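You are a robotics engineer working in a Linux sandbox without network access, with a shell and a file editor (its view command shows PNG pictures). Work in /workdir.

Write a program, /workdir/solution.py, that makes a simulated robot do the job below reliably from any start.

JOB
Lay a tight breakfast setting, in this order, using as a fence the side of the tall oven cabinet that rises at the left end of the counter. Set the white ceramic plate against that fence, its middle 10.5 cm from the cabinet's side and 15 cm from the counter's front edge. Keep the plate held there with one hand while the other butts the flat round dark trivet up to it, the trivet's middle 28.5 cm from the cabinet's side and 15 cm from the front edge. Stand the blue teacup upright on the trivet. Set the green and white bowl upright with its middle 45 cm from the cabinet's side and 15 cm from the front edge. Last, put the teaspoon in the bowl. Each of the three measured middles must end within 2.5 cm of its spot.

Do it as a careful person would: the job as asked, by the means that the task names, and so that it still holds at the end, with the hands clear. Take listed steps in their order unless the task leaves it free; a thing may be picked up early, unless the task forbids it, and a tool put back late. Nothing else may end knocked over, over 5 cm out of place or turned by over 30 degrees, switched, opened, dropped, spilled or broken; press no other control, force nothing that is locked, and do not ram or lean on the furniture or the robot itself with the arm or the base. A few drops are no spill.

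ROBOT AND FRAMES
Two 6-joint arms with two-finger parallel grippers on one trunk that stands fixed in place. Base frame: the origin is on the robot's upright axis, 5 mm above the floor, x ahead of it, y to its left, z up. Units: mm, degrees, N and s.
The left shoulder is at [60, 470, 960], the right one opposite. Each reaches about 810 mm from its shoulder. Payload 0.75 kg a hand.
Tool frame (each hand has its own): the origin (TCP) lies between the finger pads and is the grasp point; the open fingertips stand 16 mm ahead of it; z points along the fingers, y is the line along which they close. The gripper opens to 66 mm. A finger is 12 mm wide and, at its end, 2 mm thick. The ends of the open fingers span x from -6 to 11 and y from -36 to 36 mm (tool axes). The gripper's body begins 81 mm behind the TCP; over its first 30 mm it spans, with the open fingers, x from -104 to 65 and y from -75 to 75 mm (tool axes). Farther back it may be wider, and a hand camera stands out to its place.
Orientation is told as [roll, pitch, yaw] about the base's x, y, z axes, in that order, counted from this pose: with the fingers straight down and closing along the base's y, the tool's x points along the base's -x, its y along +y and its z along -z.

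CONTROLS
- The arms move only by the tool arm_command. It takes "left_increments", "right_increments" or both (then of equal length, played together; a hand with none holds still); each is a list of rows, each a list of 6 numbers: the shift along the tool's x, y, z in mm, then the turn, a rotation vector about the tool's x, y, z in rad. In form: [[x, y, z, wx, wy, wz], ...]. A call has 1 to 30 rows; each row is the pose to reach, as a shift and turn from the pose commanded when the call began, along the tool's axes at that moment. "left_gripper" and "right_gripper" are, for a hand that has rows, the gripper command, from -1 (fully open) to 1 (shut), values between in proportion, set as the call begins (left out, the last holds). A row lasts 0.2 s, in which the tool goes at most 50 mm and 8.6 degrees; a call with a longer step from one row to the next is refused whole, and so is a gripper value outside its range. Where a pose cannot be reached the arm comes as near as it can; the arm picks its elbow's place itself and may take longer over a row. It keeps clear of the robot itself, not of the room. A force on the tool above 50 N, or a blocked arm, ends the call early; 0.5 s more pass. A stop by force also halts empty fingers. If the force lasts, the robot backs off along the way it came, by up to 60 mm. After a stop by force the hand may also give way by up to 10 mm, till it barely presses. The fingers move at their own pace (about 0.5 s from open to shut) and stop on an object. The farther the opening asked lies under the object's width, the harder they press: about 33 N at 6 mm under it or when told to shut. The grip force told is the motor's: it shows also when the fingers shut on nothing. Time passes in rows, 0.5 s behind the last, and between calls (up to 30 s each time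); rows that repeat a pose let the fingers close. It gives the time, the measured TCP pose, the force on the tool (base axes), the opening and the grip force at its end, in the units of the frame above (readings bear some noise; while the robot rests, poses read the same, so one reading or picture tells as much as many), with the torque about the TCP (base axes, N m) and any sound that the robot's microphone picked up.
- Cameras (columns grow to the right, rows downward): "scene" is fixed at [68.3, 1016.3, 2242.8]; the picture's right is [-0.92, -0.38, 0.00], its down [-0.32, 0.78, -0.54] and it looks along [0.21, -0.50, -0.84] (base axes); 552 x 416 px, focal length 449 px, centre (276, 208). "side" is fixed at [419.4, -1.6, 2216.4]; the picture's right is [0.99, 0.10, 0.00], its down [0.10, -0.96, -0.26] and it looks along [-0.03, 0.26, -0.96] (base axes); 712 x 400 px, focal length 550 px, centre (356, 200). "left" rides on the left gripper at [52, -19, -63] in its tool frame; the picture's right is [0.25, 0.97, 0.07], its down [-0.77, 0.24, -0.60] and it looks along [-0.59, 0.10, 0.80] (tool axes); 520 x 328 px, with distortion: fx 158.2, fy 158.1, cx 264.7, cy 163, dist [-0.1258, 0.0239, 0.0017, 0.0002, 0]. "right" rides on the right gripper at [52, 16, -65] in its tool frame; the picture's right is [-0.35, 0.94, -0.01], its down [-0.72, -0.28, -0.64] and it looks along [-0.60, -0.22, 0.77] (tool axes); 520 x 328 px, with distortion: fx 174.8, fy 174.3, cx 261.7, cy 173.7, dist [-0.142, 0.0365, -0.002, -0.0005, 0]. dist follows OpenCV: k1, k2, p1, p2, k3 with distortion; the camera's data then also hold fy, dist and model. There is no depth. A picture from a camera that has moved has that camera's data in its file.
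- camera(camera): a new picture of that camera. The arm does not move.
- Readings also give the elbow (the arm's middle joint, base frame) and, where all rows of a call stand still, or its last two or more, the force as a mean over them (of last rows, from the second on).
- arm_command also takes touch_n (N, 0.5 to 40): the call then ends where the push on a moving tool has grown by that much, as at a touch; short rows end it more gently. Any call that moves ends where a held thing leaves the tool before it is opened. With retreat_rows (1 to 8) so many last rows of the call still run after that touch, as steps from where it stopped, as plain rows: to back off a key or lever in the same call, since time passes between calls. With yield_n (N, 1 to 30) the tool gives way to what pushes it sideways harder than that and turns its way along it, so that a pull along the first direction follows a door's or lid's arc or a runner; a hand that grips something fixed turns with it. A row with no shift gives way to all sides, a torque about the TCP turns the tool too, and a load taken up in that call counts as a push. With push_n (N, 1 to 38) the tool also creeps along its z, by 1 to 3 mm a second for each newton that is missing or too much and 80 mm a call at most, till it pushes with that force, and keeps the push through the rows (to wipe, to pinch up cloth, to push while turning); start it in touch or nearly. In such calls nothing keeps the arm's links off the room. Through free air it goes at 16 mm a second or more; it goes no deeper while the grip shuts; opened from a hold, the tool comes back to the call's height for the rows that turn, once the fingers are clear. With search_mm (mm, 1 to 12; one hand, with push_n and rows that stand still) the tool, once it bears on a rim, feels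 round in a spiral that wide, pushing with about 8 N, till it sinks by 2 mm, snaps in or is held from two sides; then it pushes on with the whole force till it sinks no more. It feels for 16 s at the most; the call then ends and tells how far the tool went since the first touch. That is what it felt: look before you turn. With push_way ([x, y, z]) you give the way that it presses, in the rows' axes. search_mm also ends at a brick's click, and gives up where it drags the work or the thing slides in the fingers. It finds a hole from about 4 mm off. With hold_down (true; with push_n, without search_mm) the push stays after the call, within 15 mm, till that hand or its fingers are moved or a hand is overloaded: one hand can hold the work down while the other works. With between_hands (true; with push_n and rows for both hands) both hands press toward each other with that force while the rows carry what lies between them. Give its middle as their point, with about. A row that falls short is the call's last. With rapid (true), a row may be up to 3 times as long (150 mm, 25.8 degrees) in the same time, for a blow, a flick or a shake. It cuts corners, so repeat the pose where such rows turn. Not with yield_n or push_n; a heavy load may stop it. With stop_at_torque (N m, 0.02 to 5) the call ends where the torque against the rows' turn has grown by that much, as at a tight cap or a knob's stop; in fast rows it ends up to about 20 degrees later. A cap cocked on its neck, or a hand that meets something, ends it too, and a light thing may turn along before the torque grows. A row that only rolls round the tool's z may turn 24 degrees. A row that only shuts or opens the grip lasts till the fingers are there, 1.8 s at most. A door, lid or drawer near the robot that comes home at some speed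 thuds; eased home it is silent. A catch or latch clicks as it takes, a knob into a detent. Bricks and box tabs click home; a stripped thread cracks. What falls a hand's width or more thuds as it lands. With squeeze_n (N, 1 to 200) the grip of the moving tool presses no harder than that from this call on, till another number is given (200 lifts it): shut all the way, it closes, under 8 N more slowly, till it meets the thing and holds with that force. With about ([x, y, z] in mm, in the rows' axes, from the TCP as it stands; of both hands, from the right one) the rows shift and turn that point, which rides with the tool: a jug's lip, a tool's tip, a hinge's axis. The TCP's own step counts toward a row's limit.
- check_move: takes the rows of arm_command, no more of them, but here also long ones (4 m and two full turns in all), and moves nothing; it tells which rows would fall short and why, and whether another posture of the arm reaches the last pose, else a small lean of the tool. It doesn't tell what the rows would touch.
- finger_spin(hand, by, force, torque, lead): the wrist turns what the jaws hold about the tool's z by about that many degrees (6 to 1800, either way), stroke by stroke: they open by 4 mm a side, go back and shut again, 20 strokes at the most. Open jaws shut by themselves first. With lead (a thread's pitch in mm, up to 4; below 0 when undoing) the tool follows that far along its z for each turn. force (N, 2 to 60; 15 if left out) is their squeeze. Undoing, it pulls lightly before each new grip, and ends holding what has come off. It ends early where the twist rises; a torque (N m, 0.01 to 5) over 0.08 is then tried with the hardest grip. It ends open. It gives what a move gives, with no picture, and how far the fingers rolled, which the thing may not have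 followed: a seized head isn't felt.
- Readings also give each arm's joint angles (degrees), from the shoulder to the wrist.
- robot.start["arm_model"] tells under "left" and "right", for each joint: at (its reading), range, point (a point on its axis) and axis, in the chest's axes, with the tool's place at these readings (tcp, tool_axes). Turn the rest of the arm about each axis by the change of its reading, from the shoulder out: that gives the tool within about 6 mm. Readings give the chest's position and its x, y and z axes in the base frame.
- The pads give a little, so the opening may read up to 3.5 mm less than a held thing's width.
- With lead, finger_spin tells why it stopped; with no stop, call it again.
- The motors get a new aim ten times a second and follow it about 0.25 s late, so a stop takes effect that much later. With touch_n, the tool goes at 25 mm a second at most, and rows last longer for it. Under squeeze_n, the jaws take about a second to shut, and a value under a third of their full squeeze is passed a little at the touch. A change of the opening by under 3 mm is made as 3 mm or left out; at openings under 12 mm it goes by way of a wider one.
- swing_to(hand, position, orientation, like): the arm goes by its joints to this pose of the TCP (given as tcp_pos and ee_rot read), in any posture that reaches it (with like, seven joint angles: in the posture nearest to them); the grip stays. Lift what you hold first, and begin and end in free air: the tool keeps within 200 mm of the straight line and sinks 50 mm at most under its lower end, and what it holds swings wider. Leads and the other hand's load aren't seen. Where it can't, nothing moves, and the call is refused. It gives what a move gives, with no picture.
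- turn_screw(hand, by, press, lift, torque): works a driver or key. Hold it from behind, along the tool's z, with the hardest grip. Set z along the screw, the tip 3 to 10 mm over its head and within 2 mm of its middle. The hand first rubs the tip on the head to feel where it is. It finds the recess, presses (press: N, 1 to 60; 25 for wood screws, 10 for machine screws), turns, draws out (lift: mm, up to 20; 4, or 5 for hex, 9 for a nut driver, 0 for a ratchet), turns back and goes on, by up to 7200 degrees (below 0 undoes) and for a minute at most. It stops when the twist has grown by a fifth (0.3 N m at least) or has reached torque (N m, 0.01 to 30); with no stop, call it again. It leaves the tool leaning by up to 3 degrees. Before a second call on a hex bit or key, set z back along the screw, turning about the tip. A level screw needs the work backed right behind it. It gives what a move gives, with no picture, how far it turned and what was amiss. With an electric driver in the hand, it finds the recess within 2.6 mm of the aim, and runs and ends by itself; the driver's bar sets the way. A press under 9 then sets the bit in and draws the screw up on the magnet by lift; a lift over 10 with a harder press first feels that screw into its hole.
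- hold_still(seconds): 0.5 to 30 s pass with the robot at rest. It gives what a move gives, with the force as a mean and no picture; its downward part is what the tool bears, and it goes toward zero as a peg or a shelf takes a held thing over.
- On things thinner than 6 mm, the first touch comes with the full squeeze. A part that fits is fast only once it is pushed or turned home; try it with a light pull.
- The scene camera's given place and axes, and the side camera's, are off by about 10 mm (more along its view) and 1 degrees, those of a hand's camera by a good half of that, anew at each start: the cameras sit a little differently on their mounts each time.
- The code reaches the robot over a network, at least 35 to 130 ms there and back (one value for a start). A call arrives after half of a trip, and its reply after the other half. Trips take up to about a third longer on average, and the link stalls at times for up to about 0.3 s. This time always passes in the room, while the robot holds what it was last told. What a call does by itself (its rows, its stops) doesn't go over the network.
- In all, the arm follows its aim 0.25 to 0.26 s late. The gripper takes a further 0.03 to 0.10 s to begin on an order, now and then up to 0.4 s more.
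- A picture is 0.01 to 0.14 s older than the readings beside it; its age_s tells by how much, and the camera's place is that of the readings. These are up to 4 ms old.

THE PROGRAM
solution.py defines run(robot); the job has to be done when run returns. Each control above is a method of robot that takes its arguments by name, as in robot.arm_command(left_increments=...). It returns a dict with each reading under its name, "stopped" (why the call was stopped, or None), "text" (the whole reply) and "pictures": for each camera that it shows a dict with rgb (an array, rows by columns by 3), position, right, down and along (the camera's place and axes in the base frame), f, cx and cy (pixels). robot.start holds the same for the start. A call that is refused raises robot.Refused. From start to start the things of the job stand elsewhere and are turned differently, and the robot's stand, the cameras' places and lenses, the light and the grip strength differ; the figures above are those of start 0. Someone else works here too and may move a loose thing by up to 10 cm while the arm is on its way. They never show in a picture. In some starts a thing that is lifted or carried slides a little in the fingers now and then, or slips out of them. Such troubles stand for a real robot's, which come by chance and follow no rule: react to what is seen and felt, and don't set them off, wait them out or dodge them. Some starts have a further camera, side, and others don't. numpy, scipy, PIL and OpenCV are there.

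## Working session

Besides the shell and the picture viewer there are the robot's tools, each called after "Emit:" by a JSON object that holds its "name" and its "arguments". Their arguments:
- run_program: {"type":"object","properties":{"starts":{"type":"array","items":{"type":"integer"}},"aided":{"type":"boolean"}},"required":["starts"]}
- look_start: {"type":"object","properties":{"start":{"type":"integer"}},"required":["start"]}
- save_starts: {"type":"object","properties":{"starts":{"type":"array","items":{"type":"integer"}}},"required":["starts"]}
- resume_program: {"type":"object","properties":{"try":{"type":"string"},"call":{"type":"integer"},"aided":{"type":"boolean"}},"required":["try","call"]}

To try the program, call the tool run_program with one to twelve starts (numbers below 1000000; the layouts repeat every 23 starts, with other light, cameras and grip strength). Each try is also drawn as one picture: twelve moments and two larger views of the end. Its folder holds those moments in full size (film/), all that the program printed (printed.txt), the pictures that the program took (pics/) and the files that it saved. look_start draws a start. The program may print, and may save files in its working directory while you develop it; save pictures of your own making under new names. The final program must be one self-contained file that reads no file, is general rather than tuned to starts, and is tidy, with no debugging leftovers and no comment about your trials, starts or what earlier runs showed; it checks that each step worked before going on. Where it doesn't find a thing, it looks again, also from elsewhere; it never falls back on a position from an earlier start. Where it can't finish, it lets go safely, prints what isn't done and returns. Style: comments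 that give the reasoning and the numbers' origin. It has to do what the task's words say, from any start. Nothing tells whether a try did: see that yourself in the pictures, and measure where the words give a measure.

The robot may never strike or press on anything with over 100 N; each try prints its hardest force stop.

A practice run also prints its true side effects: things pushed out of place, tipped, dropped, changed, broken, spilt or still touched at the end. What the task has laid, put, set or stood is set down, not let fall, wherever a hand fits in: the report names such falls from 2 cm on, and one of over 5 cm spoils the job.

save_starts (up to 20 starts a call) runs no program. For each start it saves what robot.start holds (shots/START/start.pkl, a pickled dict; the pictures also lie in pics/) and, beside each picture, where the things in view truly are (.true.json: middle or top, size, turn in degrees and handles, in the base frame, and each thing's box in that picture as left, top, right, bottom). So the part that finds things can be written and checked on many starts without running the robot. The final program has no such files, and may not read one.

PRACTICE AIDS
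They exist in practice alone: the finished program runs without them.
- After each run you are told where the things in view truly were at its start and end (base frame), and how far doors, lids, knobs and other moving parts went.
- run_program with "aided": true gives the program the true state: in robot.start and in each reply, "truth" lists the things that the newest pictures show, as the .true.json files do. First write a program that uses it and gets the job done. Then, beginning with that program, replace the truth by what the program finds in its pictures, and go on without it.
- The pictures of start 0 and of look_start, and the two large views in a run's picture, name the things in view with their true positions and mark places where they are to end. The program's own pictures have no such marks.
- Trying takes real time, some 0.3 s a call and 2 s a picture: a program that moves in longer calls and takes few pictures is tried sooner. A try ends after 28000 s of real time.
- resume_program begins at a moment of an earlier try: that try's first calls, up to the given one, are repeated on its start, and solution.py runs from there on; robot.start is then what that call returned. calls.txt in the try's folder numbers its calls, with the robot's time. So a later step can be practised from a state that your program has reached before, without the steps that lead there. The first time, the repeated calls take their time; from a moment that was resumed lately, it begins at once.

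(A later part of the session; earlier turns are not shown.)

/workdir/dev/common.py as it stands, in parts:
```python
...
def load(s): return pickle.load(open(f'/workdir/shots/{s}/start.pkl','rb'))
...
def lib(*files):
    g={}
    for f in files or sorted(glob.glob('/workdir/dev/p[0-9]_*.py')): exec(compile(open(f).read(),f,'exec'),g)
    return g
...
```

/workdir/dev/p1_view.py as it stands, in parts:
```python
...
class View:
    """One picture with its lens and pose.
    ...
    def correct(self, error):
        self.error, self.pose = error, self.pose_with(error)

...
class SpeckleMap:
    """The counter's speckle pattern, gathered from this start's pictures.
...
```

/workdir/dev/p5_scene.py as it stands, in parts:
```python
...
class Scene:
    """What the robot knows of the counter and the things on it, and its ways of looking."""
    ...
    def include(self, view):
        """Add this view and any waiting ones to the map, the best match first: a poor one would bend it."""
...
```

```bash
cd /workdir/dev && cat p3_arm.py p4_plan.py p5_scene.py
```

```text
UPPER_ARM, FOREARM, HAND = 305.9, 300.0, 199.8  # link lengths, from the arm's model
WIDE_OPEN = 66.0
# When an arm that is straighter than this (degrees of elbow bend; empty and with a load) is drawn in,
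# the robot can take its joints' friction for a push of 50 N, and stops.
EASY_BEND, LOADED_BEND = 34, 50


def attitude(toward, tilt, roll=0.0):
    """Tool axes with the fingers leaning by tilt toward an azimuth, and rolled about themselves."""
    return Rotation.from_euler("ZYZ", [toward, -tilt, roll], degrees=True).as_matrix() @ FINGERS_DOWN


def backed_off(tool, by):
    return shifted(tool, -by * tool[:3, 2])


class Arm:
    """One arm. Goals are true poses over the counter; readings are off from them by self.error."""

    def __init__(self, robot, name):
        self.robot, self.name = robot, name
        self.side = 1 if name == "left" else -1
        self.shoulder = np.array([60.0, 470.0 * self.side, 960.0])
        self.error = np.zeros(6)
        self.mount_error = None
        self.sag = np.zeros(3)  # what waist, shoulder and elbow are found to lag beyond the usual
        self.empty_sag = None  # while the fingers are shut: the same, before they took up their load
        self.stops = 0
        self.take(robot.start)
        self.aim = self.read  # the commanded pose, from which a call's rows are counted

    def take(self, reply):
        axes = Rotation.from_euler("xyz", reply[self.name + "_ee_rot"], degrees=True).as_matrix()
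        self.read = pose(reply[self.name + "_tcp_pos"], axes @ FINGERS_DOWN)
        self.opening = reply[self.name + "_opening"]

    @property
    def tool(self):
        return nudged(self.read, self.error)

    @property
    def holding(self):
        return 0.8 < self.opening < 20  # rims and the spoon's handle are 2 to 8 mm thick

    def joints(self, read):
        """Waist, upper arm (from upright) and elbow bend in degrees; a bend of 0 is out of reach."""
        wrist = backed_off(read, HAND)[:3, 3] - self.shoulder
        far = np.linalg.norm(wrist)
        at_shoulder = np.arccos(np.clip((UPPER_ARM ** 2 + far ** 2 - FOREARM ** 2) / (2 * UPPER_ARM * far), -1, 1))
        bend = np.arccos(np.clip((far ** 2 - UPPER_ARM ** 2 - FOREARM ** 2) / (2 * UPPER_ARM * FOREARM), -1, 1))
        return np.degrees([np.arctan2(wrist[1], wrist[0]), np.arccos(wrist[2] / far) - at_shoulder, bend])

    def forearm(self, joints):
        """The forearm's pose: its origin is the elbow, and its z runs to the wrist."""
        waist, upper, bend = joints
        above, below = Rotation.from_euler("ZY", [[waist, upper], [waist, upper + bend]], degrees=True).as_matrix()
        return pose(self.shoulder + UPPER_ARM * above[:, 2], below)

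    def split(self, read):
        """A pose as position, lean and yaw, the yaw within the half turn that the wrist has each way."""
        axis = np.cross(-UP, read[:3, 2])
        lean = axis / max(np.linalg.norm(axis), 1e-9) * np.arccos(np.clip(-read[2, 2], -1, 1))
        yaw = azimuth(-Rotation.from_rotvec(-lean).apply(read[:3, 0]))
        waist = self.joints(read)[0]
        return np.r_[read[:3, 3], np.degrees(lean), waist + (yaw - waist + 180) % 360 - 180]

    def path(self, begin, end, pace):
        """Poses along a straight line, easing in and out, at most pace mm and 6.5 degrees apart."""
        begin = self.split(begin)
        change = self.split(end) - begin
        count = int(1.5 * max(np.linalg.norm(change[:3]) / pace, np.linalg.norm(change[3:]) / 6.5)) + 3
        shares = np.arange(1, count + 1) / count
        for share in shares * shares * (3 - 2 * shares):
            step = begin + share * change
            yield share, nudged(pose(step[:3], attitude(step[6], 0)), np.r_[0, 0, 0, step[3:6]])

    def swung(self, read, by):
        """Where the tool gets from this pose if waist, shoulder and elbow turn by so much."""
        joints = self.joints(read)
        return self.forearm(joints + by) @ np.linalg.inv(self.forearm(joints)) @ read

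    def lag(self, joints):
        """Degrees that these joints stay behind their aim: one part always, one against their motion.

        Both grow with the arm's weight on the shoulder; the figures are fitted to moves in free air.
        """
        load = 0.5 * np.sin(np.radians(joints[1])) + 0.35 * np.sin(np.radians(joints[1] + joints[2]))
        return self.sag + [0, 0.55 - 2.3 * load, 0], np.array([0.15, 0.52 + load, 0.4])

    def leading(self, read, drag):
        """The aim that the arm follows to this pose; drag is each joint's friction, from -1 to 1."""
        sag, friction = self.lag(self.joints(read))
        return self.swung(read, sag + drag * friction)

    def stroke(self, goal, pace, start=None):
        """Move straight to the goal, aiming ahead by the joints' lag; gives their drag at the end.

        A hand that presses on something gives its last goal as start, so that the push stays on.
        """
        begin = self.read if start is None else nudged(start, -self.error)
        joints = self.joints(begin)
        sag, friction = self.lag(joints)
        drag = np.clip((self.joints(self.aim) - joints - sag) / friction, -1, 1)
        excess, aims = difference(self.aim, self.leading(begin, drag)), []
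        for share, step in self.path(begin, nudged(goal, -self.error), pace):
            before, joints = joints, self.joints(step)
            drag = np.clip(drag + np.clip(8 * (joints - before), -0.9, 0.9) / friction, -1, 1)
            aims.append(nudged(self.leading(step, drag), (1 - share) * excess))
        for first in range(0, len(aims), 30):
            self.command(aims[first:first + 30])
        return drag

    def move(self, goal, pace=32.0):
        """A stroke through free air, which shows how far each joint really sags."""
        drag = self.stroke(goal, pace)
        miss = self.joints(nudged(goal, -self.error)) - self.joints(self.read)
        if np.abs(miss).max() > 5:  # no load does that: the robot has set its aim anew
            self.aim = self.leading(self.read, drag)
        else:
            self.sag = self.sag + 0.6 * miss

    def settle(self, goal, pace=32.0):
        for _ in range(5):
            self.move(goal, pace)
            if np.linalg.norm(difference(goal, self.tool)[:3]) < 3:
                break

    def press(self, goal, pace, deeper=6):
        """A stroke that may meet resistance: what the soft joints leave undone is asked for once more."""
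        self.stroke(goal, pace)
        missing = difference(goal, self.tool)[:3]
        if np.linalg.norm(missing) > 4:
            self.stroke(shifted(goal, missing.clip([-10, -10, -deeper], 10)), 4, goal)

    def lower(self, goal):
        """Set a load down, in steps, for the arm sags differently on the way down."""
        for height in (16, 6):
            self.move(shifted(goal, height * UP), 12)
        self.press(shifted(goal, -3 * UP), 9)

    def reaches(self, tool, bend):
        return self.joints(nudged(tool, -self.error))[2] > bend

    def eased(self, tool, bend=EASY_BEND, lean=1.0):
        """The pose drawn in, and leaned outward by lean degrees a mm, until the elbow has this bend."""
        out = unit(flat(tool[:3, 3] - self.shoulder))
        for _ in range(60):
            if not self.reaches(tool, bend):
                tool = nudged(tool, np.r_[-out, lean * np.cross(out, UP)])
        return tool

    def grip(self, opening, squeeze=200):
        if self.empty_sag is not None:
            self.sag = self.empty_sag
        self.empty_sag = None if opening else self.sag
        self.command([self.aim], squeeze_n=squeeze, **{self.name + "_gripper": 1 - 2 * opening / WIDE_OPEN})

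    def command(self, aims, **options):
        steps = [np.linalg.inv(self.aim) @ aim for aim in aims]
        rows = [np.round(np.r_[step[:3, 3], Rotation.from_matrix(step[:3, :3]).as_rotvec()], 5).tolist()
                for step in steps]
        reply = self.robot.arm_command(**{self.name + "_increments": rows}, **options)
        self.take(reply)
        self.aim = self.read if reply["stopped"] else aims[-1]
        if reply["stopped"]:
            problem = f"the {self.name} arm was {reply['stopped'].split(';')[0]}"
            # An arm that keeps meeting things has a wrong idea of the room; a slip doesn't count.
            self.stops += "held thing" not in problem
            raise (Setback if self.stops < 4 else Trouble)(problem)


# The hand as balls (tool x, y, z and radius): palm, finger rail, the bulky housing, camera, wrist.
HAND_BALLS = np.array([[0, 0, -115, 38], [0, 52, -102, 26], [0, -52, -102, 26], [-55, 0, -108, 30],
                       [-92, 0, -105, 30], [42, 0, -80, 23], [0, 0, -160, 38], [0, 0, -200, 45]], float)
TALLEST = 230.0  # the tallest of the other things on the counter, a canister
TRAVEL = 165.0  # the TCP's height on the way: over boxes and jars, the wrist under the wall cabinets


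def finger_balls(opening):
    return np.array([[3, side * (opening / 2 + out), z, radius] for side in (1, -1)
                     for out, z, radius in ((1, 10, 4), (6, -12, 10), (12, -42, 17))], float)


class Planner:
    """Chooses among ways to do a thing by reach, joint limits and room round the hand."""

    def __init__(self, scene, name=None):
        self.counter, self.things, self.misses = scene.counter, scene.things, scene.misses
        self.room, self.name = scene.room(), name
        self.balls = np.vstack([finger_balls(OPENINGS.get(name, WIDE_OPEN)), HAND_BALLS])

    def has_room(self, place):
        """Whether the thing could stand there, all on the counter and clear of the others."""
        radius = self.things[self.name].radius
        gaps = [apart(place, thing.place) - thing.radius for name, thing in self.things.items() if name != self.name]
        return min(*gaps, AHEAD.sample(self.room, [place])[0], self.counter.measure(place)[1] + 20) > radius + 20

    def free_places(self):
        return filter(self.has_room, (self.counter.at(u, v) for u in range(420, 760, 40) for v in (100, 150)))

    def cost(self, arm, tool, moved=False):
        """How awkward a pose is; infinite if it can't be reached or would hit something."""
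        read = nudged(tool, -arm.error)
        joints = arm.joints(read)
        if joints[2] > 155 or not arm.reaches(shifted(tool, 12 * UP), bend=12):
            return np.inf
        forearm = arm.forearm(joints)
        twist, pitch, roll = Rotation.from_matrix(forearm[:3, :3].T @ read[:3, :3]).as_euler("ZYZ", degrees=True)
        if abs(twist) > 120 or pitch > 120 or abs(roll) > 160:
            return np.inf
        strain = np.maximum([1.5 * (36 - joints[2]), 20 - pitch, abs(roll) / 4 - 25], 0).sum() + abs(roll) / 30

        points = np.vstack([apply(tool, self.balls[:, :3]), apply(forearm, np.arange(0, FOREARM, 50)[:, None] * UP)])
        radii = np.r_[self.balls[:, 3], np.full(len(points) - len(self.balls), 40.0)]
        u, v, h = self.counter.measure(points).T
        gaps = [2 * (np.hypot(np.minimum(v, 0), np.maximum(h, 0)) - radii)[6:],  # heights are well known
                np.hypot(np.maximum(u, 0), np.minimum(v + 25, 0)) - radii]  # dials stand out from the oven
        for name, thing in self.things.items():
            beside = np.linalg.norm((points - thing.place)[:, :2], axis=1) - thing.radius
            gap = np.hypot(np.maximum(beside, 0), np.maximum(points[:, 2] - thing.place[2] - thing.height, 0)) - radii
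            if not (moved and name == self.name):
                gaps.append(gap[6:])
            if name not in (self.name, "spoon") and (name, self.name) != ("bowl", "spoon"):
                gaps.append(3 * gap[:6])  # the fingers are placed more exactly than the rest
        gap = np.concatenate(gaps).min()
        if gap < 0:
            return np.inf
        doubtful = (np.maximum(AHEAD.sample(self.room, points), h - TALLEST) - radii).min()
        strain += 25 * sum(np.linalg.norm(difference(tool, miss)) < 12 for miss in self.misses)
        return strain + 2 * max(20 - gap, 0) + 0.7 * max(20 - doubtful, 0)

    def choose(self, arms, starts, ends):
        """The best (arm, start, end), or None.

        starts lists (dislike, pose) for taking hold, and ends(pose) does the same for letting go.
        """
        rated = [(dislike + self.cost(arm, start), arm, start) for dislike, start in starts for arm in arms]
        # A hand that is already turned for one way shall not change to another for a trifle.
        rated = [(cost + min(np.linalg.norm(difference(start, arm.tool)[3:]), 60) / 6, arm, start)
                 for cost, arm, start in rated if cost < np.inf]
        least, best = np.inf, None
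        for cost, arm, start in sorted(rated, key=lambda option: option[0]):
            if cost >= least:
                break
            for dislike, end in ends(start):
                if cost + dislike < least:
                    total = cost + dislike + self.cost(arm, end, moved=True)
                    if total < least:
                        least, best = total, (arm, start, end)
        DEBUG['cost'] = least
        return best


# Scores under which a find is more likely some other thing's edge.
SURE = {"plate": 0.45, "trivet": 0.42, "cup": 0.3, "bowl": 0.45, "spoon": 0.45, "jar": 0.3}


class Scene:
    """What the robot knows of the counter and the things on it, and its ways of looking."""

    def __init__(self, robot, arms):
        self.robot, self.arms = robot, arms
        self.fixed = [name for name in ("side", "scene") if name in robot.start["pictures"]]
        self.map = SpeckleMap(900.0)  # a worktop's usual height, until the pictures tell better
        self.located, self.waiting = [], []  # the survey's views that are in the map, and that are not yet
        self.open_views = {arm.name: [] for arm in arms}
        self.counter, self.things = None, {}
        self.misses = []  # tool poses in which taking hold went wrong
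        self.vacated = np.zeros(AHEAD.shape, bool)

    def fixed_views(self):
        return [View(name, self.robot.camera(camera=name)["pictures"][name]) for name in self.fixed]

    def hand_view(self, arm):
        arm.take(self.robot.hold_still(seconds=0.5))  # the picture lags the readings
        view = View(arm.name, self.robot.camera(camera=arm.name)["pictures"][arm.name], arm.read)
        if arm.mount_error is None and arm.opening > WIDE_OPEN - 1:
            self.open_views[arm.name].append(view)
            arm.mount_error = mount_error(self.open_views[arm.name])
        if arm.mount_error is not None:
            view.mount = shifted(view.mount, arm.mount_error)
        view.correct(arm.error)
        return view

    def park(self, arm):
        """Hold the hand before the chest, clear of the counter and looking across it."""
        self.travel(arm, pose([175, 250 * arm.side, 1150], attitude(-55 * arm.side, 0)))

    def travel(self, arm, goal):
        """Go up, across and down, unless the goal is close by."""
        change = difference(goal, arm.tool)
        if np.linalg.norm(change[:2]) > 45 or np.linalg.norm(change[3:]) > 25:
            for tool in (arm.tool, goal):
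                rise = self.map.z + TRAVEL - tool[2, 3]
                if rise > 10:
                    arm.move(arm.eased(shifted(tool, rise * UP)))
        if np.linalg.norm(change) > 12:
            arm.move(goal)

    def get_ready(self, arm):
        """From a start that may be low or beside the cabinet: back first, then up and across."""
        x, y, z = arm.read[:3, 3]
        out = y * arm.side
        if out > 330:
            if z < 1000:
                arm.move(pose([min(x, 185), y, 1000], arm.read[:3, :3]))
            x = 150 if out > 560 else 190
            arm.move(pose([x, y, max(z, 1000)], arm.read[:3, :3]))
            inward = attitude(-80 * arm.side, 0)  # turns the bulky housing away from the cabinet
            arm.move(pose([x, y, 1130], inward))
            if out > 500:
                arm.move(pose([175, arm.shoulder[1], 1130], inward))
        self.park(arm)
        arm.grip(WIDE_OPEN)

    def rough_trivet(self):
        """A first idea of where the work is: the place of the trivet on which the views agree most."""
        spots = [spot_trivet(view, self.map.z) for view in self.fixed_views()]
        for ahead, inward, toward in ((0, 0, 55), (40, 70, 15), (40, 70, -25)):
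            for arm in self.arms:
                arm.move(pose([175 + ahead, (250 - inward) * arm.side, 1150], attitude(-toward * arm.side, ahead / 3)))
                spots.append(spot_trivet(self.hand_view(arm), self.map.z))
                self.park(arm)
            groups = [[(score, other) for score, other in spots if score > 0.7 and np.linalg.norm(other - place) < 90]
                      for _, place in spots]
            best = max(groups, key=lambda group: sum(score - 0.65 for score, _ in group))
            if len(best) > 1 or best and best[0][0] > 0.93:
                return np.mean([place for _, place in best], axis=0)
        raise Trouble("the trivet is nowhere to be seen")

    def survey_from(self, arm, place, yaw):
        """Add a picture from over this place to the map; False if the arm can't get there."""
        toward = azimuth(place - arm.shoulder)

        def over(tilt):
            return pose(np.r_[place[:2], self.map.z + 180], attitude(toward, tilt, yaw - toward))

        tilts = [tilt for tilt in range(0, 35, 5) if arm.reaches(over(tilt), bend=30)]
        if not tilts:
            return False
        for more in (18, 32, 9, 42, 25, 0):  # over something dark the fingertips don't show: vary what is behind them
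            if arm.mount_error is None:
                arm.move(over(tilts[0] + more))
                self.hand_view(arm)
        if arm.mount_error is None:
            raise Trouble(f"the {arm.name} hand's fingertips can't be made out in its pictures")
        arm.move(over(tilts[0]))
        self.include(self.hand_view(arm))
        return True

    def include(self, view):
        """Add this view and any waiting ones to the map, the best match first: a poor one would bend it."""
        if not self.located:
            self.map.add(view)
            self.located.append(view)
            return
        self.waiting.append(view)
        while self.waiting:
            for view in self.waiting:
                view.correct(np.zeros(6))
            counts = [self.map.locate(view) for view in self.waiting]
            if max(counts) < 40:
                break
            self.located.append(self.waiting.pop(np.argmax(counts)))
            self.map.adjust(self.located)

    def survey(self):
        """Map the counter, find its front edge and the fence, and see where everything is."""
        left, right = self.arms
        for arm in self.arms:
            self.get_ready(arm)
        trivet, self.waiting = self.rough_trivet(), self.fixed_views()
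        for arm in (right, left):  # each view overlaps those before it
            if self.survey_from(arm, trivet + [-40, -130, 0], 0):
                self.survey_from(arm, trivet + [-70, -250, 0], 0)
                break
        self.park(right)
        for leftward in (20, 120):
            self.survey_from(left, trivet + [-60, leftward, 0], 0)
        for leftward, yaw in ((215, 45), (260, 20), (290, 60)):  # turned to the cabinet, but well short of it
            self.survey_from(left, trivet + [-45, leftward, 0], yaw)
            self.counter = find_counter(self.located, self.map.z, trivet)
            if self.counter and sum(view.name == left.name for view in self.located) > 1:
                break
        if self.counter is None:
            raise Trouble("the counter's front edge and the cabinet's side can't be made out")
        for view in self.located:
            self.map.confirm(view)
            for arm in self.arms:
                if arm.name == view.name:
                    arm.error = view.error
        for name in ("trivet", "plate", "bowl", "cup", "jar", "spoon"):
            self.find(name, self.located)

    def look(self, arm):
        """New pictures from this hand and the fixed cameras; they also tell where the hand truly is."""
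        view = self.hand_view(arm)
        view.doubt /= 2  # the error of the arm's last view is a good guess
        if self.map.locate(view):
            arm.error = view.error
            self.map.confirm(view)
            self.map.add(view)
        views = [view]
        for view in self.fixed_views():
            for earlier in self.located:
                if earlier.name == view.name:
                    view.correct(earlier.error)
                    view.white = earlier.white
                    views.append(view)
        return views

    def on_counter(self, point):
        return np.r_[point[:2], self.map.z]

    def room(self):
        """For each cell of AHEAD, how far it is from where some other thing may stand.

        That is wherever a jar would fit and no bare counter was seen.
        """
        unknown = ~(self.map.bare | self.vacated) & (self.counter.measure(AHEAD.points(0.0))[..., 1] > 20)
        unknown = cv2.morphologyEx(unknown.astype(np.uint8), cv2.MORPH_OPEN, disc(30 / AHEAD.cell))
        outside, inside = (ndimage.distance_transform_edt(side, AHEAD.cell) for side in (1 - unknown, unknown))
        return outside - inside - 15  # specks beside a thing make so much of its foot look bare

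    def find(self, name, views, near=None):
        """Seek a thing round a place and at its height, or all over the counter, and remember it."""
        if near is None:
            corners = np.array([self.counter.at(u, v) for u in (-20, 950) for v in (-40, 500)])
            grid, z = Grid(corners.min(0), corners.max(0), 2.0), self.map.z
            u, v, _ = np.moveaxis(self.counter.measure(grid.points(z)), 2, 0)
            allowed = 1.0 * ((u > 40) & (v > 10) & (v < 450))
        else:
            grid, z = Grid.around(near, 250, 2.0), near[2]
            allowed = 1.0 * (grid.distances(near) < 130)
        others = {other: thing for other, thing in self.things.items() if other != name}
        for other, thing in others.items():
            if {other, name} <= {"plate", "trivet", "bowl"}:
                allowed *= grid.distances(thing.place) > 60
        # To the distant cameras alone, even the robot's elbow can pass for the trivet.
        allowed *= np.any([view.on_hand & view.project(grid.points(z))[1] for view in views], axis=0)
        bowl = self.things.get("bowl")
        if name != "spoon":
            if near is not None:  # less proof will do just where it should be
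                allowed *= np.clip(2 - grid.distances(near) / 40, 1, 1.5)
            thing = find_round(name, views, z, grid, allowed)
        elif bowl and near is not None and apart(near, bowl.place) < 100 and any(spoon_in_bowl(v, bowl) for v in views):
            thing = Thing(bowl.place, 0.0, 0.0, 1.0)
        else:
            allowed *= AHEAD.sample(self.room(), grid.points(z)) > -30  # print on a box can look like a spoon
            thing = find_spoon(views, self.map.z, grid, allowed, others, self.things.get(name))
        DEBUG['found'] = thing
        if thing.score < SURE[name]:
            return None
        if name == "cup":
            thing.handle = find_handle(views, thing)
        self.things[name] = thing
        self.vacated |= AHEAD.distances(thing.place) < thing.radius * (name != "spoon")
        return thing

    def recheck(self, name, views, slack=10):
        """Like find, for a thing at rest: a few mm of difference are the measuring's, not a move."""
        before = self.things[name]
        thing = views and self.find(name, views, before.place)
        if thing and apart(thing.place, before.place) < slack:
            thing = self.things[name] = before
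        return thing

    def bring(self, arm, goal, arms):
        """Bring one of these arms to the goal, once the other is out of its way."""
        for other in arms:
            if other is not arm:
                self.park(other)
        self.travel(arm, goal)

    def look_at(self, place, arms):
        """Look at a place from above with whichever of these hands gets there best."""
        toward = [azimuth(place - arm.shoulder) for arm in arms]
        axes = [(tilt / 5 + abs(roll) / 10, attitude(a, tilt, roll))
                for a in toward for tilt in range(0, 55, 10) for roll in (0, 35, -35)]
        options = [(dislike, pose(place + a[:, 2] * TRAVEL / a[2, 2], a)) for dislike, a in axes]
        choice = Planner(self).choose(arms, options, lambda tool: [(0, tool)])
        if choice is None:
            return []
        self.bring(*choice[:2], arms)
        return self.look(choice[0])

    def seek(self, name, near, arms, views=None):
        """Find a thing that should be near a place; if it isn't there, look all along the counter."""
        self.things.pop(name, None)
        places = [self.counter.at(u, v) for u in (250, 450, 650, 800) for v in (130, 300)]
        if near is not None:
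            thing = views and self.find(name, views, near)
            if thing:
                return thing
            places = [near] + sorted(places, key=lambda place: apart(place, near))
        for place in places:
            views = self.look_at(self.on_counter(place), arms)
            thing = views and (place is near and self.find(name, views, near) or self.find(name, views))
            if thing:
                return thing
        raise Setback(f"the {name} is nowhere to be seen")
```

```bash
cd /workdir/dev && cat p6_job.py log_tail.py; cat t51.py; cat mk.sh sum.sh
```

```text
# The job's measures: from the cabinet's side and from the front edge.
SPOTS = {"plate": (105, 150), "trivet": (285, 150), "bowl": (450, 150)}
# These measures leave 5 mm between the plate's rim and the trivet, which is closed up.
BUTTED = SPOTS["trivet"][0] - SPOTS["plate"][0] - 4
# How near its target a thing must be seen, in the job's order. Of the 25 mm that the job allows,
# the rest is left to errors of measurement; cup and spoon need only be well on and in.
NEAR_ENOUGH = {"plate": 11, "trivet": 11, "cup": 25, "bowl": 14, "spoon": 50}
# The openings with which the fingers go round each thing, and free it again.
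OPENINGS = {"plate": 26, "trivet": WIDE_OPEN, "cup": 32, "bowl": 36, "spoon": 30}


def on_fingertips(place, axes):
    """The tool pose that stands the fingertips' lower corner on a place."""
    return pose(place - 16 * axes[:, 2] + 6 * abs(axes[2, 0]) * UP, axes)


def lead_of(trivet):
    """How far the trivet's middle lies ahead of two open fingertips that touch its edge."""
    return np.sqrt(trivet.radius ** 2 - (WIDE_OPEN / 2) ** 2)


def carried(tool, origin, target, spin):
    """Where the tool ends if what it holds goes from origin to target, turned by the matrix spin."""
    return pose(target + spin @ (tool[:3, 3] - origin), spin @ tool[:3, :3])


class Job:
    def __init__(self, robot):
        self.left, self.right = self.arms = Arm(robot, "left"), Arm(robot, "right")
        self.scene = Scene(robot, self.arms)
        self.things = self.scene.things
        self.engaged = {}  # for each hand that is down at a thing, that thing's name
        self.holder = None  # the hand that is holding the plate against the fence
        self.shortfalls = set()

    def free_arms(self):
        return [arm for arm in self.arms if arm not in self.engaged and arm.mount_error is not None]

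    def target(self, name):
        counter, things = self.scene.counter, self.things
        if name == "plate":
            return counter.at(things["plate"].radius, SPOTS["plate"][1])
        if name == "trivet":
            return things["plate"].place + BUTTED * unit(counter.at(*SPOTS["trivet"]) - things["plate"].place)
        if name == "cup":
            return things["trivet"].place + things["trivet"].height * UP
        return counter.at(*SPOTS["bowl"]) if name == "bowl" else things["bowl"].place

    def undone(self):
        """The things from the first one on that was not last seen in its place."""
        return list(itertools.dropwhile(
            lambda name: name in self.things and apart(self.things[name].place, self.target(name)) < NEAR_ENOUGH[name],
            NEAR_ENOUGH))

    def see(self, name, near, arm):
        return self.scene.seek(name, near, self.free_arms(), self.scene.look(arm))

    def close_in(self, name, plan):
        """Bring a hand up to a thing, looking on the way; gives the plan's (arm, start, end)."""
        thing = self.things.get(name) or self.scene.seek(name, None, self.free_arms())
        hovering = None
        for _ in range(4):
            choice = plan(thing)
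            if choice is None:
                self.scene.seek(name, thing.place, self.free_arms())
                raise Setback(f"no hand can get at the {name}")
            arm, start, end = choice
            hover, planned = arm.eased(backed_off(start, 90)), thing
            if arm is hovering and np.linalg.norm(difference(hover, arm.tool)) < 30:
                break
            self.scene.bring(arm, hover, self.free_arms())
            thing, hovering = self.see(name, thing.place, arm), arm
        if thing.lies_like(planned):
            arm.grip(OPENINGS[name])
            arm.settle(arm.eased(backed_off(start, 45)))
            thing = self.scene.find(name, self.scene.look(arm), thing.place)
        if thing is None or not thing.lies_like(planned):
            raise Setback(f"the {name} is no longer seen where it was")
        self.engaged[arm] = name
        return arm, shifted(start, thing.place - planned.place), end

    def take_hold(self, arm, tool):
        self.scene.misses.append(tool)  # until it has worked
        arm.move(backed_off(tool, 22), 9)
        if np.linalg.norm(difference(backed_off(tool, 22), arm.tool)[:3]) > 14:
            raise Setback(f"the hand is held up on its way down to the {self.engaged[arm]}")
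        if self.engaged[arm] == "spoon":  # pinched off the counter, where an open finger may hold the hand up
            arm.stroke(shifted(tool, (arm.opening / 2 * abs(tool[2, 1]) - 2) * UP), 9)
            arm.grip(14)
            arm.stroke(shifted(tool, -4 * UP), 9)
        else:
            arm.press(tool, 9)
        arm.grip(0, squeeze=32)
        self.check_hold(arm)
        self.scene.misses.pop()

    def check_hold(self, arm):
        if not arm.holding:
            raise Setback(f"the {self.engaged[arm]} is not between the fingers")

    def let_go(self, arm):
        """Open and draw back: along the fingers from under the plate's rim, else more upward."""
        name = self.engaged.pop(arm)
        self.holder = None if arm is self.holder else self.holder
        arm.grip(OPENINGS[name])
        arm.move(arm.eased(shifted(backed_off(arm.tool, 30), 18 * UP * (name != "plate"))), 12)
        arm.move(arm.eased(backed_off(arm.tool, 70)))
        arm.grip(WIDE_OPEN)

    def plan_plate(self, plate):
        """Pinch the front rim, one finger under it: that leaves the plate's right side free."""
        starts, slide = [], self.target("plate") - plate.place
        for aside, tilt, roll in itertools.product((0, 15, -15, 30), (45, 40), (-90, 90)):
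            toward = azimuth(self.scene.counter.back) + aside
            rim = plate.place - plate.radius * heading(toward) + (plate.height - 2) * UP
            starts.append((abs(aside) / 3 + 45 - tilt, backed_off(pose(rim, attitude(toward, tilt, roll)), 5)))
        return Planner(self.scene, "plate").choose([self.left], starts, lambda tool: [(0, shifted(tool, slide))])

    def set_plate(self):
        """Slide the plate up to the fence, and keep hold of it there."""
        arm, held, _ = self.close_in("plate", self.plan_plate)
        self.take_hold(arm, held)
        plate = self.things["plate"]
        # Stop short and measure, then press lightly on the fence.
        short, pressed = (self.scene.counter.at(plate.radius + gap, SPOTS["plate"][1]) for gap in (20, -4))
        held = shifted(held, short - plate.place)
        arm.settle(held, 14)
        self.check_hold(arm)
        arm.stroke(shifted(arm.tool, pressed - self.see("plate", short, arm).place), 5)
        self.check_hold(arm)
        self.see("plate", pressed, arm)
        self.holder = arm

    def plan_trivet(self, trivet):
        """Push its edge with both open fingertips, between which it can't stray.

        If there is no room behind it, a short push at an angle comes first.
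        """
        planner, butted = Planner(self.scene, "trivet"), self.target("trivet")
        detours = [trivet.place + 50 * heading(azimuth(butted - trivet.place) + angle) for angle in (40, -40, 75, -75)]

        def pushing(place, gap, roll):
            for aside, tilt in itertools.product((0, 9, -9, 18, -18), range(-25, 56, 5)):
                toward = azimuth(goal - trivet.place) + aside
                tips = place - (lead_of(trivet) + gap) * heading(toward)
                yield abs(aside) / 4 + abs(tilt) / 5, on_fingertips(tips, attitude(toward, tilt, roll))

        def ends(start):
            unrolled = start[:3, 1] @ np.cross(UP, goal - trivet.place) > 0
            return pushing(goal, 0, 0 if unrolled else 180)

        for goal in [butted] + [place for place in detours if planner.has_room(place)]:
            starts = [*pushing(trivet.place, 14, 0), *pushing(trivet.place, 14, 180)]
            choice = planner.choose(self.free_arms(), starts, ends)
            if choice or goal is butted and not planner.choose(self.free_arms(), pushing(goal, 0, 0), ends):
                return choice
        return None

    def push_trivet(self, far_errors):
        """far_errors holds, for an arm that has looked there, its readings' error at the push's end."""
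        arm, start, end = self.close_in("trivet", self.plan_trivet)
        way = unit(np.cross(end[:3, 1], UP))
        way *= np.sign(way @ (end[:3, 3] - start[:3, 3]))
        goal = self.scene.on_counter(apply(end, 16 * UP) + lead_of(self.things["trivet"]) * way)
        # The edge is only 10 mm high, and fingers that drag jam: feel for the counter, then keep just over it.
        arm.stroke(shifted(start, -2 * UP), 9)
        rise = (np.clip(arm.tool[2, 3] - start[2, 3], -1, 5) + 2) * UP
        # Stop short and measure, for the trivet would slide on under the plate's rim.
        short = np.clip(apart(goal, self.things["trivet"].place) - 12, 0, 20) * way
        start, end = shifted(start, rise), shifted(end, rise - short)
        count = int(apart(start[:3, 3], end[:3, 3]) / 50) + 1  # each stroke makes good what the last one strayed
        errors = np.linspace(arm.error, far_errors.get(arm, arm.error), count + 1)
        for share, error in zip(np.linspace(0, 1, count + 1), errors):
            arm.error = error
            late = share ** 1.5  # leaning fingers tend to climb the edge
            arm.stroke(nudged(start, np.repeat([share, late], 3) * difference(end, start)), 12)
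        rest = goal - self.see("trivet", goal - short, arm).place
        if np.linalg.norm(rest - short) > 16:
            raise Setback("the trivet has not come along with the fingers")
        arm.press(shifted(arm.tool, rest), 5, deeper=0)
        arm.move(shifted(arm.tool, 12 * UP - 8 * way), 10)
        self.let_go(arm)
        views = self.scene.look(arm)
        self.scene.seek("trivet", goal, self.free_arms(), views)
        self.scene.recheck("plate", views)

    def butt_trivet(self):
        """Push the trivet with the free hand; only if that can't reach is the plate let go first."""
        trivet = self.things.get("trivet") or self.scene.seek("trivet", None, self.free_arms())
        choice, far_errors = self.plan_trivet(trivet), {}
        if self.holder and choice is None:
            self.shortfalls.add("holding the plate while the trivet was butted up to it: "
                                "only the hand that held the plate can reach there")
            self.let_go(self.holder)
            choice = self.plan_trivet(trivet)
        if choice and apart(trivet.place, self.target("trivet")) > 80:
            arm, _, end = choice
            self.scene.bring(arm, arm.eased(backed_off(end, 70)), self.free_arms())
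            self.scene.look(arm)
            far_errors[arm] = arm.error
        self.push_trivet(far_errors)

    def plan_vessel(self, name, thing):
        """Pinch the wall, one finger inside. The hand leans as the wall does, and may tip along it.

        If no hand reaches both the thing and its target, the plan ends on a free place between.
        """
        wall = {"cup": 6, "bowl": 20}[name]  # degrees from upright
        planner, target, starts = Planner(self.scene, name), self.target(name), []
        for around, tip, more in itertools.product(range(0, 360, 10), range(-60, 61, 5), (0, 12)):
            out = heading(around)
            if (thing.handle is None or out @ thing.handle < 0.6) and (abs(tip) > 30 or not more):
                # Tipped fingers cut across the wall's curve, and must go lower to get as much of it.
                rim = thing.place + (thing.radius - 2) * out + thing.height * UP - abs(tip) / 15 * (out + UP)
                for roll in (90, -90):
                    axes = attitude(around + 180, wall + more, roll) @ turn([0, 1, 0], tip)
                    starts.append(((tip / 13) ** 2 + 2 * more, backed_off(pose(rim, axes), -5)))
        stops = [(0, target)] + [(100 + apart(place, target) / 5, place) for place in planner.free_places()
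                                 if apart(place, target) < 220 and apart(place, thing.place) > 60]

        def ends(tool):
            for (dislike, place), yaw in itertools.product(stops, range(-90, 91, 15)):
                yield dislike + abs(yaw) / 10, carried(tool, thing.place, place, turn(UP, yaw))

        return planner.choose(self.free_arms(), starts, ends)

    def plan_spoon(self, spoon):
        """Pinch the handle; lay the head on the bowl's floor and the handle on its rim.

        A far spoon takes a leaning grip, which may not fit into the bowl. Then the plan ends on
        the counter instead, near enough for an upright grip.
        """
        if spoon.handle is None:
            return None
        bowl, planner, starts = self.things["bowl"], Planner(self.scene, "spoon"), []
        for toward, tilt, side, along in itertools.product(range(0, 360, 20), range(0, 56, 5), (1, -1), (0, 20)):
            z = attitude(toward, tilt)[:, 2]
            y = side * unit(np.cross(z, spoon.handle))
            if (tilt or not toward) and abs(y[2]) < 0.6:
                # Where one fingertip is higher, it could pass over the handle: the lower one shall sweep it in.
                tips = spoon.place + along * spoon.handle + 8 * y[2] * flat(y)
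                tool = on_fingertips(tips, np.column_stack([np.cross(y, z), y, z]))
                starts.append((tilt / 4 + 40 * abs(y[2]) + 100 * y[2] ** 2 + along / 2, tool))
        head = spoon.place - spoon.radius * spoon.handle + 8 * UP
        stops = [place for place in planner.free_places()
                 if apart(place, bowl.place) < 260 and apart(place, spoon.place) > 60]

        def ends(tool):
            for yaw, slope, roll in itertools.product(range(-180, 180, 15), (32, 26), (0, 20, -20)):
                out = turn(UP, yaw) @ spoon.handle
                spin = turn(np.cross(out, UP), slope) @ turn(out, roll) @ turn(UP, yaw)
                rim = bowl.place + (bowl.radius - 2) * out + (bowl.height + 9) * UP
                chord = 2 * (bowl.radius - 4) * np.cos(np.radians(slope))
                dislike = abs(yaw) / 30 + (32 - slope) / 2 + abs(roll) / 2
                yield dislike, carried(tool, head, rim - chord * spin @ spoon.handle, spin)
            for place in stops:
                yield 60 + self.scene.counter.measure(place)[1] / 10, shifted(tool, place - spoon.place)

        return planner.choose(self.free_arms(), starts, ends)

    def carry(self, name):
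        """Pick up the cup, the bowl or the spoon, and set it down where the plan ends."""
        plan = self.plan_spoon if name == "spoon" else lambda thing: self.plan_vessel(name, thing)
        arm, start, end = self.close_in(name, plan)
        goal = apply(end @ np.linalg.inv(start), self.things[name].place)
        self.take_hold(arm, start)
        bend = EASY_BEND if name == "spoon" else LOADED_BEND
        if name != "spoon" and not arm.reaches(start, bend):  # slide it nearer before lifting it
            start = arm.eased(start, bend, lean=0)
            arm.stroke(start, 9)
        # It goes no higher than it must, so that it can't fall far: just over what it is bound for,
        # even if it hangs askew in the pinch.
        base = {"cup": "trivet", "spoon": "bowl"}.get(name) if end[2, 3] > start[2, 3] + 1 else None
        level = start[2, 3] + {None: 24, "trivet": 42, "bowl": self.things["bowl"].height + 45}[base]
        over_start, over_end = (arm.eased(shifted(tool, (level - tool[2, 3]) * UP), bend) for tool in (start, end))
        try:
            arm.settle(over_start, 12)
            self.check_hold(arm)
            arm.settle(over_end, 20)
            if base:
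                planned = self.things[base]
                self.scene.recheck(base, self.scene.look(arm), slack=22)  # the load hides much of it
                if self.things[base] is not planned:
                    raise Setback(f"the {base} is no longer where it was")
            self.check_hold(arm)
        except (Setback, Trouble):
            if arm.holding:
                arm.settle(over_start, 20)
                arm.lower(start)
            raise
        arm.lower(end)
        self.let_go(arm)
        self.see(name, goal, arm)

    def inspect(self):
        """Look at the whole setting once more."""
        views = self.scene.look_at(self.target("trivet"), self.free_arms())
        for name in NEAR_ENOUGH:
            if not self.scene.recheck(name, views):
                views = self.scene.look_at(self.scene.on_counter(self.things[name].place), self.free_arms())
                if not self.scene.recheck(name, views):
                    self.shortfalls.add(f"making sure at the end that the {name} is still in its place")

    def recover(self):
        """Take off any hand that a setback left at a thing, and see where that thing is now."""
        for arm, name in list(self.engaged.items()):
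            if arm is not self.holder:
                near = self.scene.on_counter(arm.tool[:3, 3])
                self.let_go(arm)
                self.see(name, near, arm)

    def step(self, name):
        if self.holder and name != "trivet":
            self.let_go(self.holder)
        if name == "plate":
            self.set_plate()
        elif name == "trivet":
            self.butt_trivet()
        else:
            self.carry(name)

    def work(self):
        """Always take the first step whose thing isn't seen in its place."""
        self.scene.survey()
        for _ in range(20):  # five steps, and the rest to spare for detours and setbacks
            try:
                self.recover()
                if not self.undone():
                    self.inspect()
                if not self.undone():
                    return
                self.step(self.undone()[0])
            except Setback as setback:
                print(f"Setback: {setback}.")

    def stand_clear(self):
        for arm in (self.right, self.left):
            if arm in self.engaged:
                self.let_go(arm)
            self.scene.park(arm)


def run(robot):
    job = Job(robot)
    for part in (job.work, job.stand_clear):
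        try:
            part()
        except (Setback, Trouble, robot.Refused) as problem:
            print(f"Giving up: {problem}.")
    missing = sorted(job.shortfalls) + [f"putting the {name} in its place" for name in job.undone()]
    print("Not done: " + "; ".join(missing) + "." if missing else "The setting is laid.")


import pickle, time, traceback
np.set_printoptions(precision=1,suppress=True,linewidth=220)
LOG=open('log.txt','w');REC=[];TRUTH={};NAMES={'plate':'side plate','trivet':'round trivet','cup':'teacup','bowl':'cereal bowl','spoon':'teaspoon','jar':'honey jar'}
def log(*a,**k): print(*a,**k,file=LOG,flush=True)
def tframe():
    c=TRUTH['back counter']; k=c['size'][0]/600; U=heading(c['yaw']);V=np.cross(UP,U)
    return Counter(np.array(c['top'])-340*k*U-250*k*V,U,V)
def tr(n):
    t=TRUTH.get(NAMES[n])
    if not t: return ''
    C=tframe();c=np.array(t['centre'],float)
    if n=='cup': c=c-13*unit(flat(np.array(t['handles'][0])-c))
    return f"TRUE {C.measure(c)[:2].round()} z{np.array(t['foot_top_z'])-C.corner[2]} tilt {t['tilt']} yaw {t['yaw']}"
class Spy:
    def __init__(s,r):
        s.r=r;s.start=r.start;s.Refused=r.Refused;s.n=0;s.upd(r.start)
        if globals().get('NOSIDE') and int(r.start['left_tcp_pos'][2]*10)%2:log('PRINT noside'); s.start['pictures'].pop('side',None)
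    def upd(s,r):
        t=r.get('truth')
        if t:
            for x in (t['things'] if isinstance(t,dict) else t): TRUTH[x['name']]=x
        if 'left_tcp_pos' in r: s.last=r
        return r
    def __getattr__(s,n):
        def f(**k): s.n+=1;return s.upd(getattr(s.r,n)(**k))
        return f
def wrap(cls,name,after):
    f=getattr(cls,name)
    def g(self,*a,**k):
        try: r=f(self,*a,**k)
        except Exception as e: log('  !!',name,repr(e)[:300]);raise
        after(self,r,*a,**k);return r
    setattr(cls,name,g)
SC=[];JOB=[]
wrap(Job,'__init__',lambda s,r,*a:JOB.append(s))
def uvh(T): return (SC[0].counter.measure(T[:3,3]) if SC and SC[0].counter else T[:3,3]).round()
wrap(Scene,'__init__',lambda s,r,*a:SC.append(s))
wrap(Arm,'stroke',lambda s,r,goal,*a,**k:log(f'   #{s.robot.n} mv',s.name[0],uvh(goal),'miss',difference(s.tool,goal),'J',np.round(s.robot.last[s.name+'_joint angles']).astype(int),'o',s.opening,'sag',s.sag))
wrap(Arm,'grip',lambda s,r,*a,**k:log(f'   #{s.robot.n} grip',s.name[0],a,k,s.opening,uvh(s.tool)))
wrap(SpeckleMap,'locate',lambda s,r,v:log('  locate',v.name,r,v.error))
def _found(s,r,name,views,near=None,reach=125,lifted=0.):
    t=DEBUG['found'];log('  find',name,'OK' if r else 'NO',f'{t.score:.2f} r{t.radius}',s.counter.measure(t.place).round(),'' if t.handle is None else round(azimuth(t.handle)),tr(name),*['HELD '+tr(n) for n in JOB[0].engaged.values() if n in('cup','spoon')])
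    REC.append(dict(name=name,views=[v.__dict__ for v in views],near=near,reach=reach,lifted=lifted,z=s.map.z,counter=s.counter.__dict__,truth=dict(TRUTH),found=t.__dict__))
wrap(Scene,'find',_found)
wrap(Planner,'choose',lambda s,r,*a,**k:log('  plan',f"{DEBUG['cost']:.0f}",*((r[0].name,*[(uvh(p),r[0].split(p)[3:].round()) for p in r[1:]]) if r else ())))
_print=print
def print(*a,**k):
    _print(*a,**k)
    if 'file' not in k: log('PRINT',*a)
_run=run
def run(robot):
    t0=time.process_time()
    try: _run(Spy(robot))
    except Exception: log(traceback.format_exc());raise
    finally:
        log('cpu',time.process_time()-t0,*[n+' '+tr(n) for n in list(NAMES)[:5]],sep='\n')
        for r in REC:
            for v in r['views']: v['rgb']=v['rgb'].astype(np.uint8)
        pickle.dump(REC,open('rec.pkl','wb'))
        if SC: cv2.imwrite('bare.png',(SC[0].map.bare*200+SC[0].vacated*55).astype(np.uint8)[::-1,::-1])
from common import *
import sys,time
cv2.setNumThreads(1)
G=lib();globals().update(G)
ims=[]
def mk(x):
    v=View.__new__(View);v.__dict__.update(x);v.rgb=v.rgb.astype(np.float32);v.correct(np.zeros(6));return v
for k,(d,r) in enumerate(pickle.load(open('sv.pkl','rb'))):
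    if (d.split('start')[1] not in sys.argv[2:]) if sys.argv[2:] else k%2!=int(sys.argv[1]): continue
    t0=time.time();vs=[mk(x) for x in r['views'] if x['name']!='side'];M=SpeckleMap(900.);loc=[];pend=[v for v in vs if not v.on_hand];o=''
    for v in vs:
        if not v.on_hand: continue
        if not loc: M.add(v);loc.append(v);continue
        pend.append(v)
        while pend:
            for p in pend: p.correct(np.zeros(6));p.count=M.locate(p)
            o+='('+' '.join(f'{p.name[0]}{p.count}' for p in pend)+')'
            b=max(pend,key=lambda p:p.count)
            if b.count<25: break
            pend.remove(b);loc.append(b);M.adjust(loc)
    T=r['truth'];O,U,V,z,kk=frame(T);C=find_counter(loc,M.z,np.array(T['round trivet']['centre']));e=''
    for n,tn in(('plate','side plate'),('trivet','round trivet'),('bowl','cereal bowl')):
        c=np.array(T[tn]['centre']);t=find_round(n,loc,M.z,Grid.around(c,170,2.),1.0)
        e+=f" {(C.measure(t.place)[:2]-[(c[:2]-O)@U,(c[:2]-O)@V]).round() if C else None}{t.score:.2f}"
    print(d[4:],o,f'dz {M.z-z:.0f}',e,f'{time.time()-t0:.0f}s',flush=True)
    if sys.argv[2:]:
        u,v=np.meshgrid(np.arange(-50,900,1.),np.arange(35,-35,-.7));Pt=C.corner+u[...,None]*C.right+v[...,None]*C.back
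        for w in loc:
            im=show(w,Pt).copy();im[50,::8]=(255,0,0);im[::4,50]=(255,0,0);ims.append(im)
        sheet(ims,1,'o.png')
cd /workdir/dev; cat p[0-9]_*.py log_tail.py > ../solution.py; [ -n "$1" ] && echo "NOSIDE=1" >> ../solution.py; python3 -m py_compile ../solution.py
cd /workdir/runs; for d in $1_*; do echo "== $d"; grep -h "PRINT\|Error" $d/log.txt | cut -c7-110 | uniq -c; tail -6 $d/log.txt | sed 's/TRUE//; s/ yaw.*//' | tr -s ' ' | tr '\n' '|'; echo; done; date
```

```bash
cd /workdir/dev && cat common.py && cat > t53.py <<'EOF'
# cache located no-side surveys (and with-side) for edge-finder work
from common import *
import sys,time
cv2.setNumThreads(1)
G=lib();globals().update(G)
def mk(x):
    v=View.__new__(View);v.__dict__.update(x);v.rgb=v.rgb.astype(np.float32);v.correct(np.zeros(6));return v
out=[]
for k,(d,r) in enumerate(pickle.load(open('sv.pkl','rb'))):
    if k%2!=int(sys.argv[1]): continue
    vs=[mk(x) for x in r['views'] if x['name']!='side']
    S=Scene.__new__(Scene);S.map=SpeckleMap(900.);S.located=[];S.waiting=[v for v in vs if not v.on_hand]
    for v in vs:
        if v.on_hand: S.include(v)
    ds=[dict(v.__dict__,rgb=v.rgb.astype(np.uint8)) for v in S.located]
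    out.append((d+' ns',ds,S.map.z,r['truth']))
    if any(x['name']=='side' for x in r['views']): out.append((d+' s',r['views'],r['z'],r['truth']))
pickle.dump(out,open(f'loc{sys.argv[1]}.pkl','wb'))
EOF
(time python3 t53.py 0 & python3 t53.py 1; wait) 2>&1 | tail -5; ls -la loc?.pkl
```

```text
import pickle, json, glob, numpy as np, cv2
def load(s): return pickle.load(open(f'/workdir/shots/{s}/start.pkl','rb'))
def truth(s):
    t={}
    for f in glob.glob(f'/workdir/shots/{s}/pics/*.true.json'):
        for th in json.load(open(f))['things']: t[th['name']]=th
    return t
def sheet(ims, cols, name, scale=1):
    h=max(i.shape[0] for i in ims); w=max(i.shape[1] for i in ims)
    rows=(len(ims)+cols-1)//cols
    S=np.zeros((rows*h,cols*w,3),np.uint8)
    for k,i in enumerate(ims):
        if i.ndim==2: i=np.dstack([i]*3)
        S[k//cols*h:k//cols*h+i.shape[0],k%cols*w:k%cols*w+i.shape[1]]=i
    if scale!=1: S=cv2.resize(S,None,fx=scale,fy=scale,interpolation=cv2.INTER_AREA if scale<1 else cv2.INTER_CUBIC)
    cv2.imwrite(name,S[:,:,::-1])
def frame(t):
    c=t['back counter']; k=c['size'][0]/600; a=np.radians(c['yaw'])
    U=np.array([np.cos(a),np.sin(a)]);V=np.array([-U[1],U[0]])
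    O=np.array(c['top'][:2])-340*k*U-250*k*V
    return O,U,V,c['top'][2],k
def lib(*files):
    g={}
    for f in files or sorted(glob.glob('/workdir/dev/p[0-9]_*.py')): exec(compile(open(f).read(),f,'exec'),g)
    return g
def surveys():
    for f in sorted(glob.glob('/workdir/runs/00[67]_*/log.pkl')):
        s=int(f.split('start')[1].split('/')[0]);yield s,pickle.load(open(f,'rb'))
np.set_printoptions(precision=1,suppress=True,linewidth=200)
def mkviews(G,L):
    R=G['Rotation']
    def mk(c,p,r): return G['View'](c,p,G['pose'](r[c+'_tcp_pos'],R.from_euler('xyz',r[c+'_ee_rot'],degrees=True).as_matrix()@G['FINGERS_DOWN']) if c in('left','right') else None)
    vs=[mk(c,p,r) for tag,c,p,r in L]
    for h in('left','right'):
        e=G['mount_error']([v for v in vs if v.name==h])
        for v in vs:
            if v.name==h and e is not None: v.mount=G['shifted'](v.mount,e);v.correct(v.error)
    return [v for v,l in list(zip(vs,L))[4:] if l[0]=='look' or not v.on_hand]
def regviews(G):
    reg={s:(z,p) for s,z,p in pickle.load(open('/workdir/dev/reg.pkl','rb'))}
    for s,L in surveys():
        z,P=reg[s];views=mkviews(G,L)
        for v,(p,w) in zip(views,P): v.correct(p);v.white=w
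        yield s,z,views
def show(v,P):
    c,seen=v.colours(P);return (np.clip(np.exp(c)-12,0,255)*seen[...,None]).astype(np.uint8)
def recs(G,d):
    R=pickle.load(open(f'/workdir/runs/{d}/rec.pkl','rb'))
    for r in R:
        vs=[]
        for x in r['views']:
            v=G['View'].__new__(G['View']);v.__dict__.update(x);v.rgb=v.rgb.astype(np.float32);vs.append(v)
        r['views']=vs;r['counter']=G['Counter'](**r['counter'])
    return R

real	1m10.541s
user	1m5.083s
sys	0m5.677s
-rw-r--r-- 1 agent agent 47633846 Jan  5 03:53 loc0.pkl
-rw-r--r-- 1 agent agent 56179450 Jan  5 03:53 loc1.pkl
```

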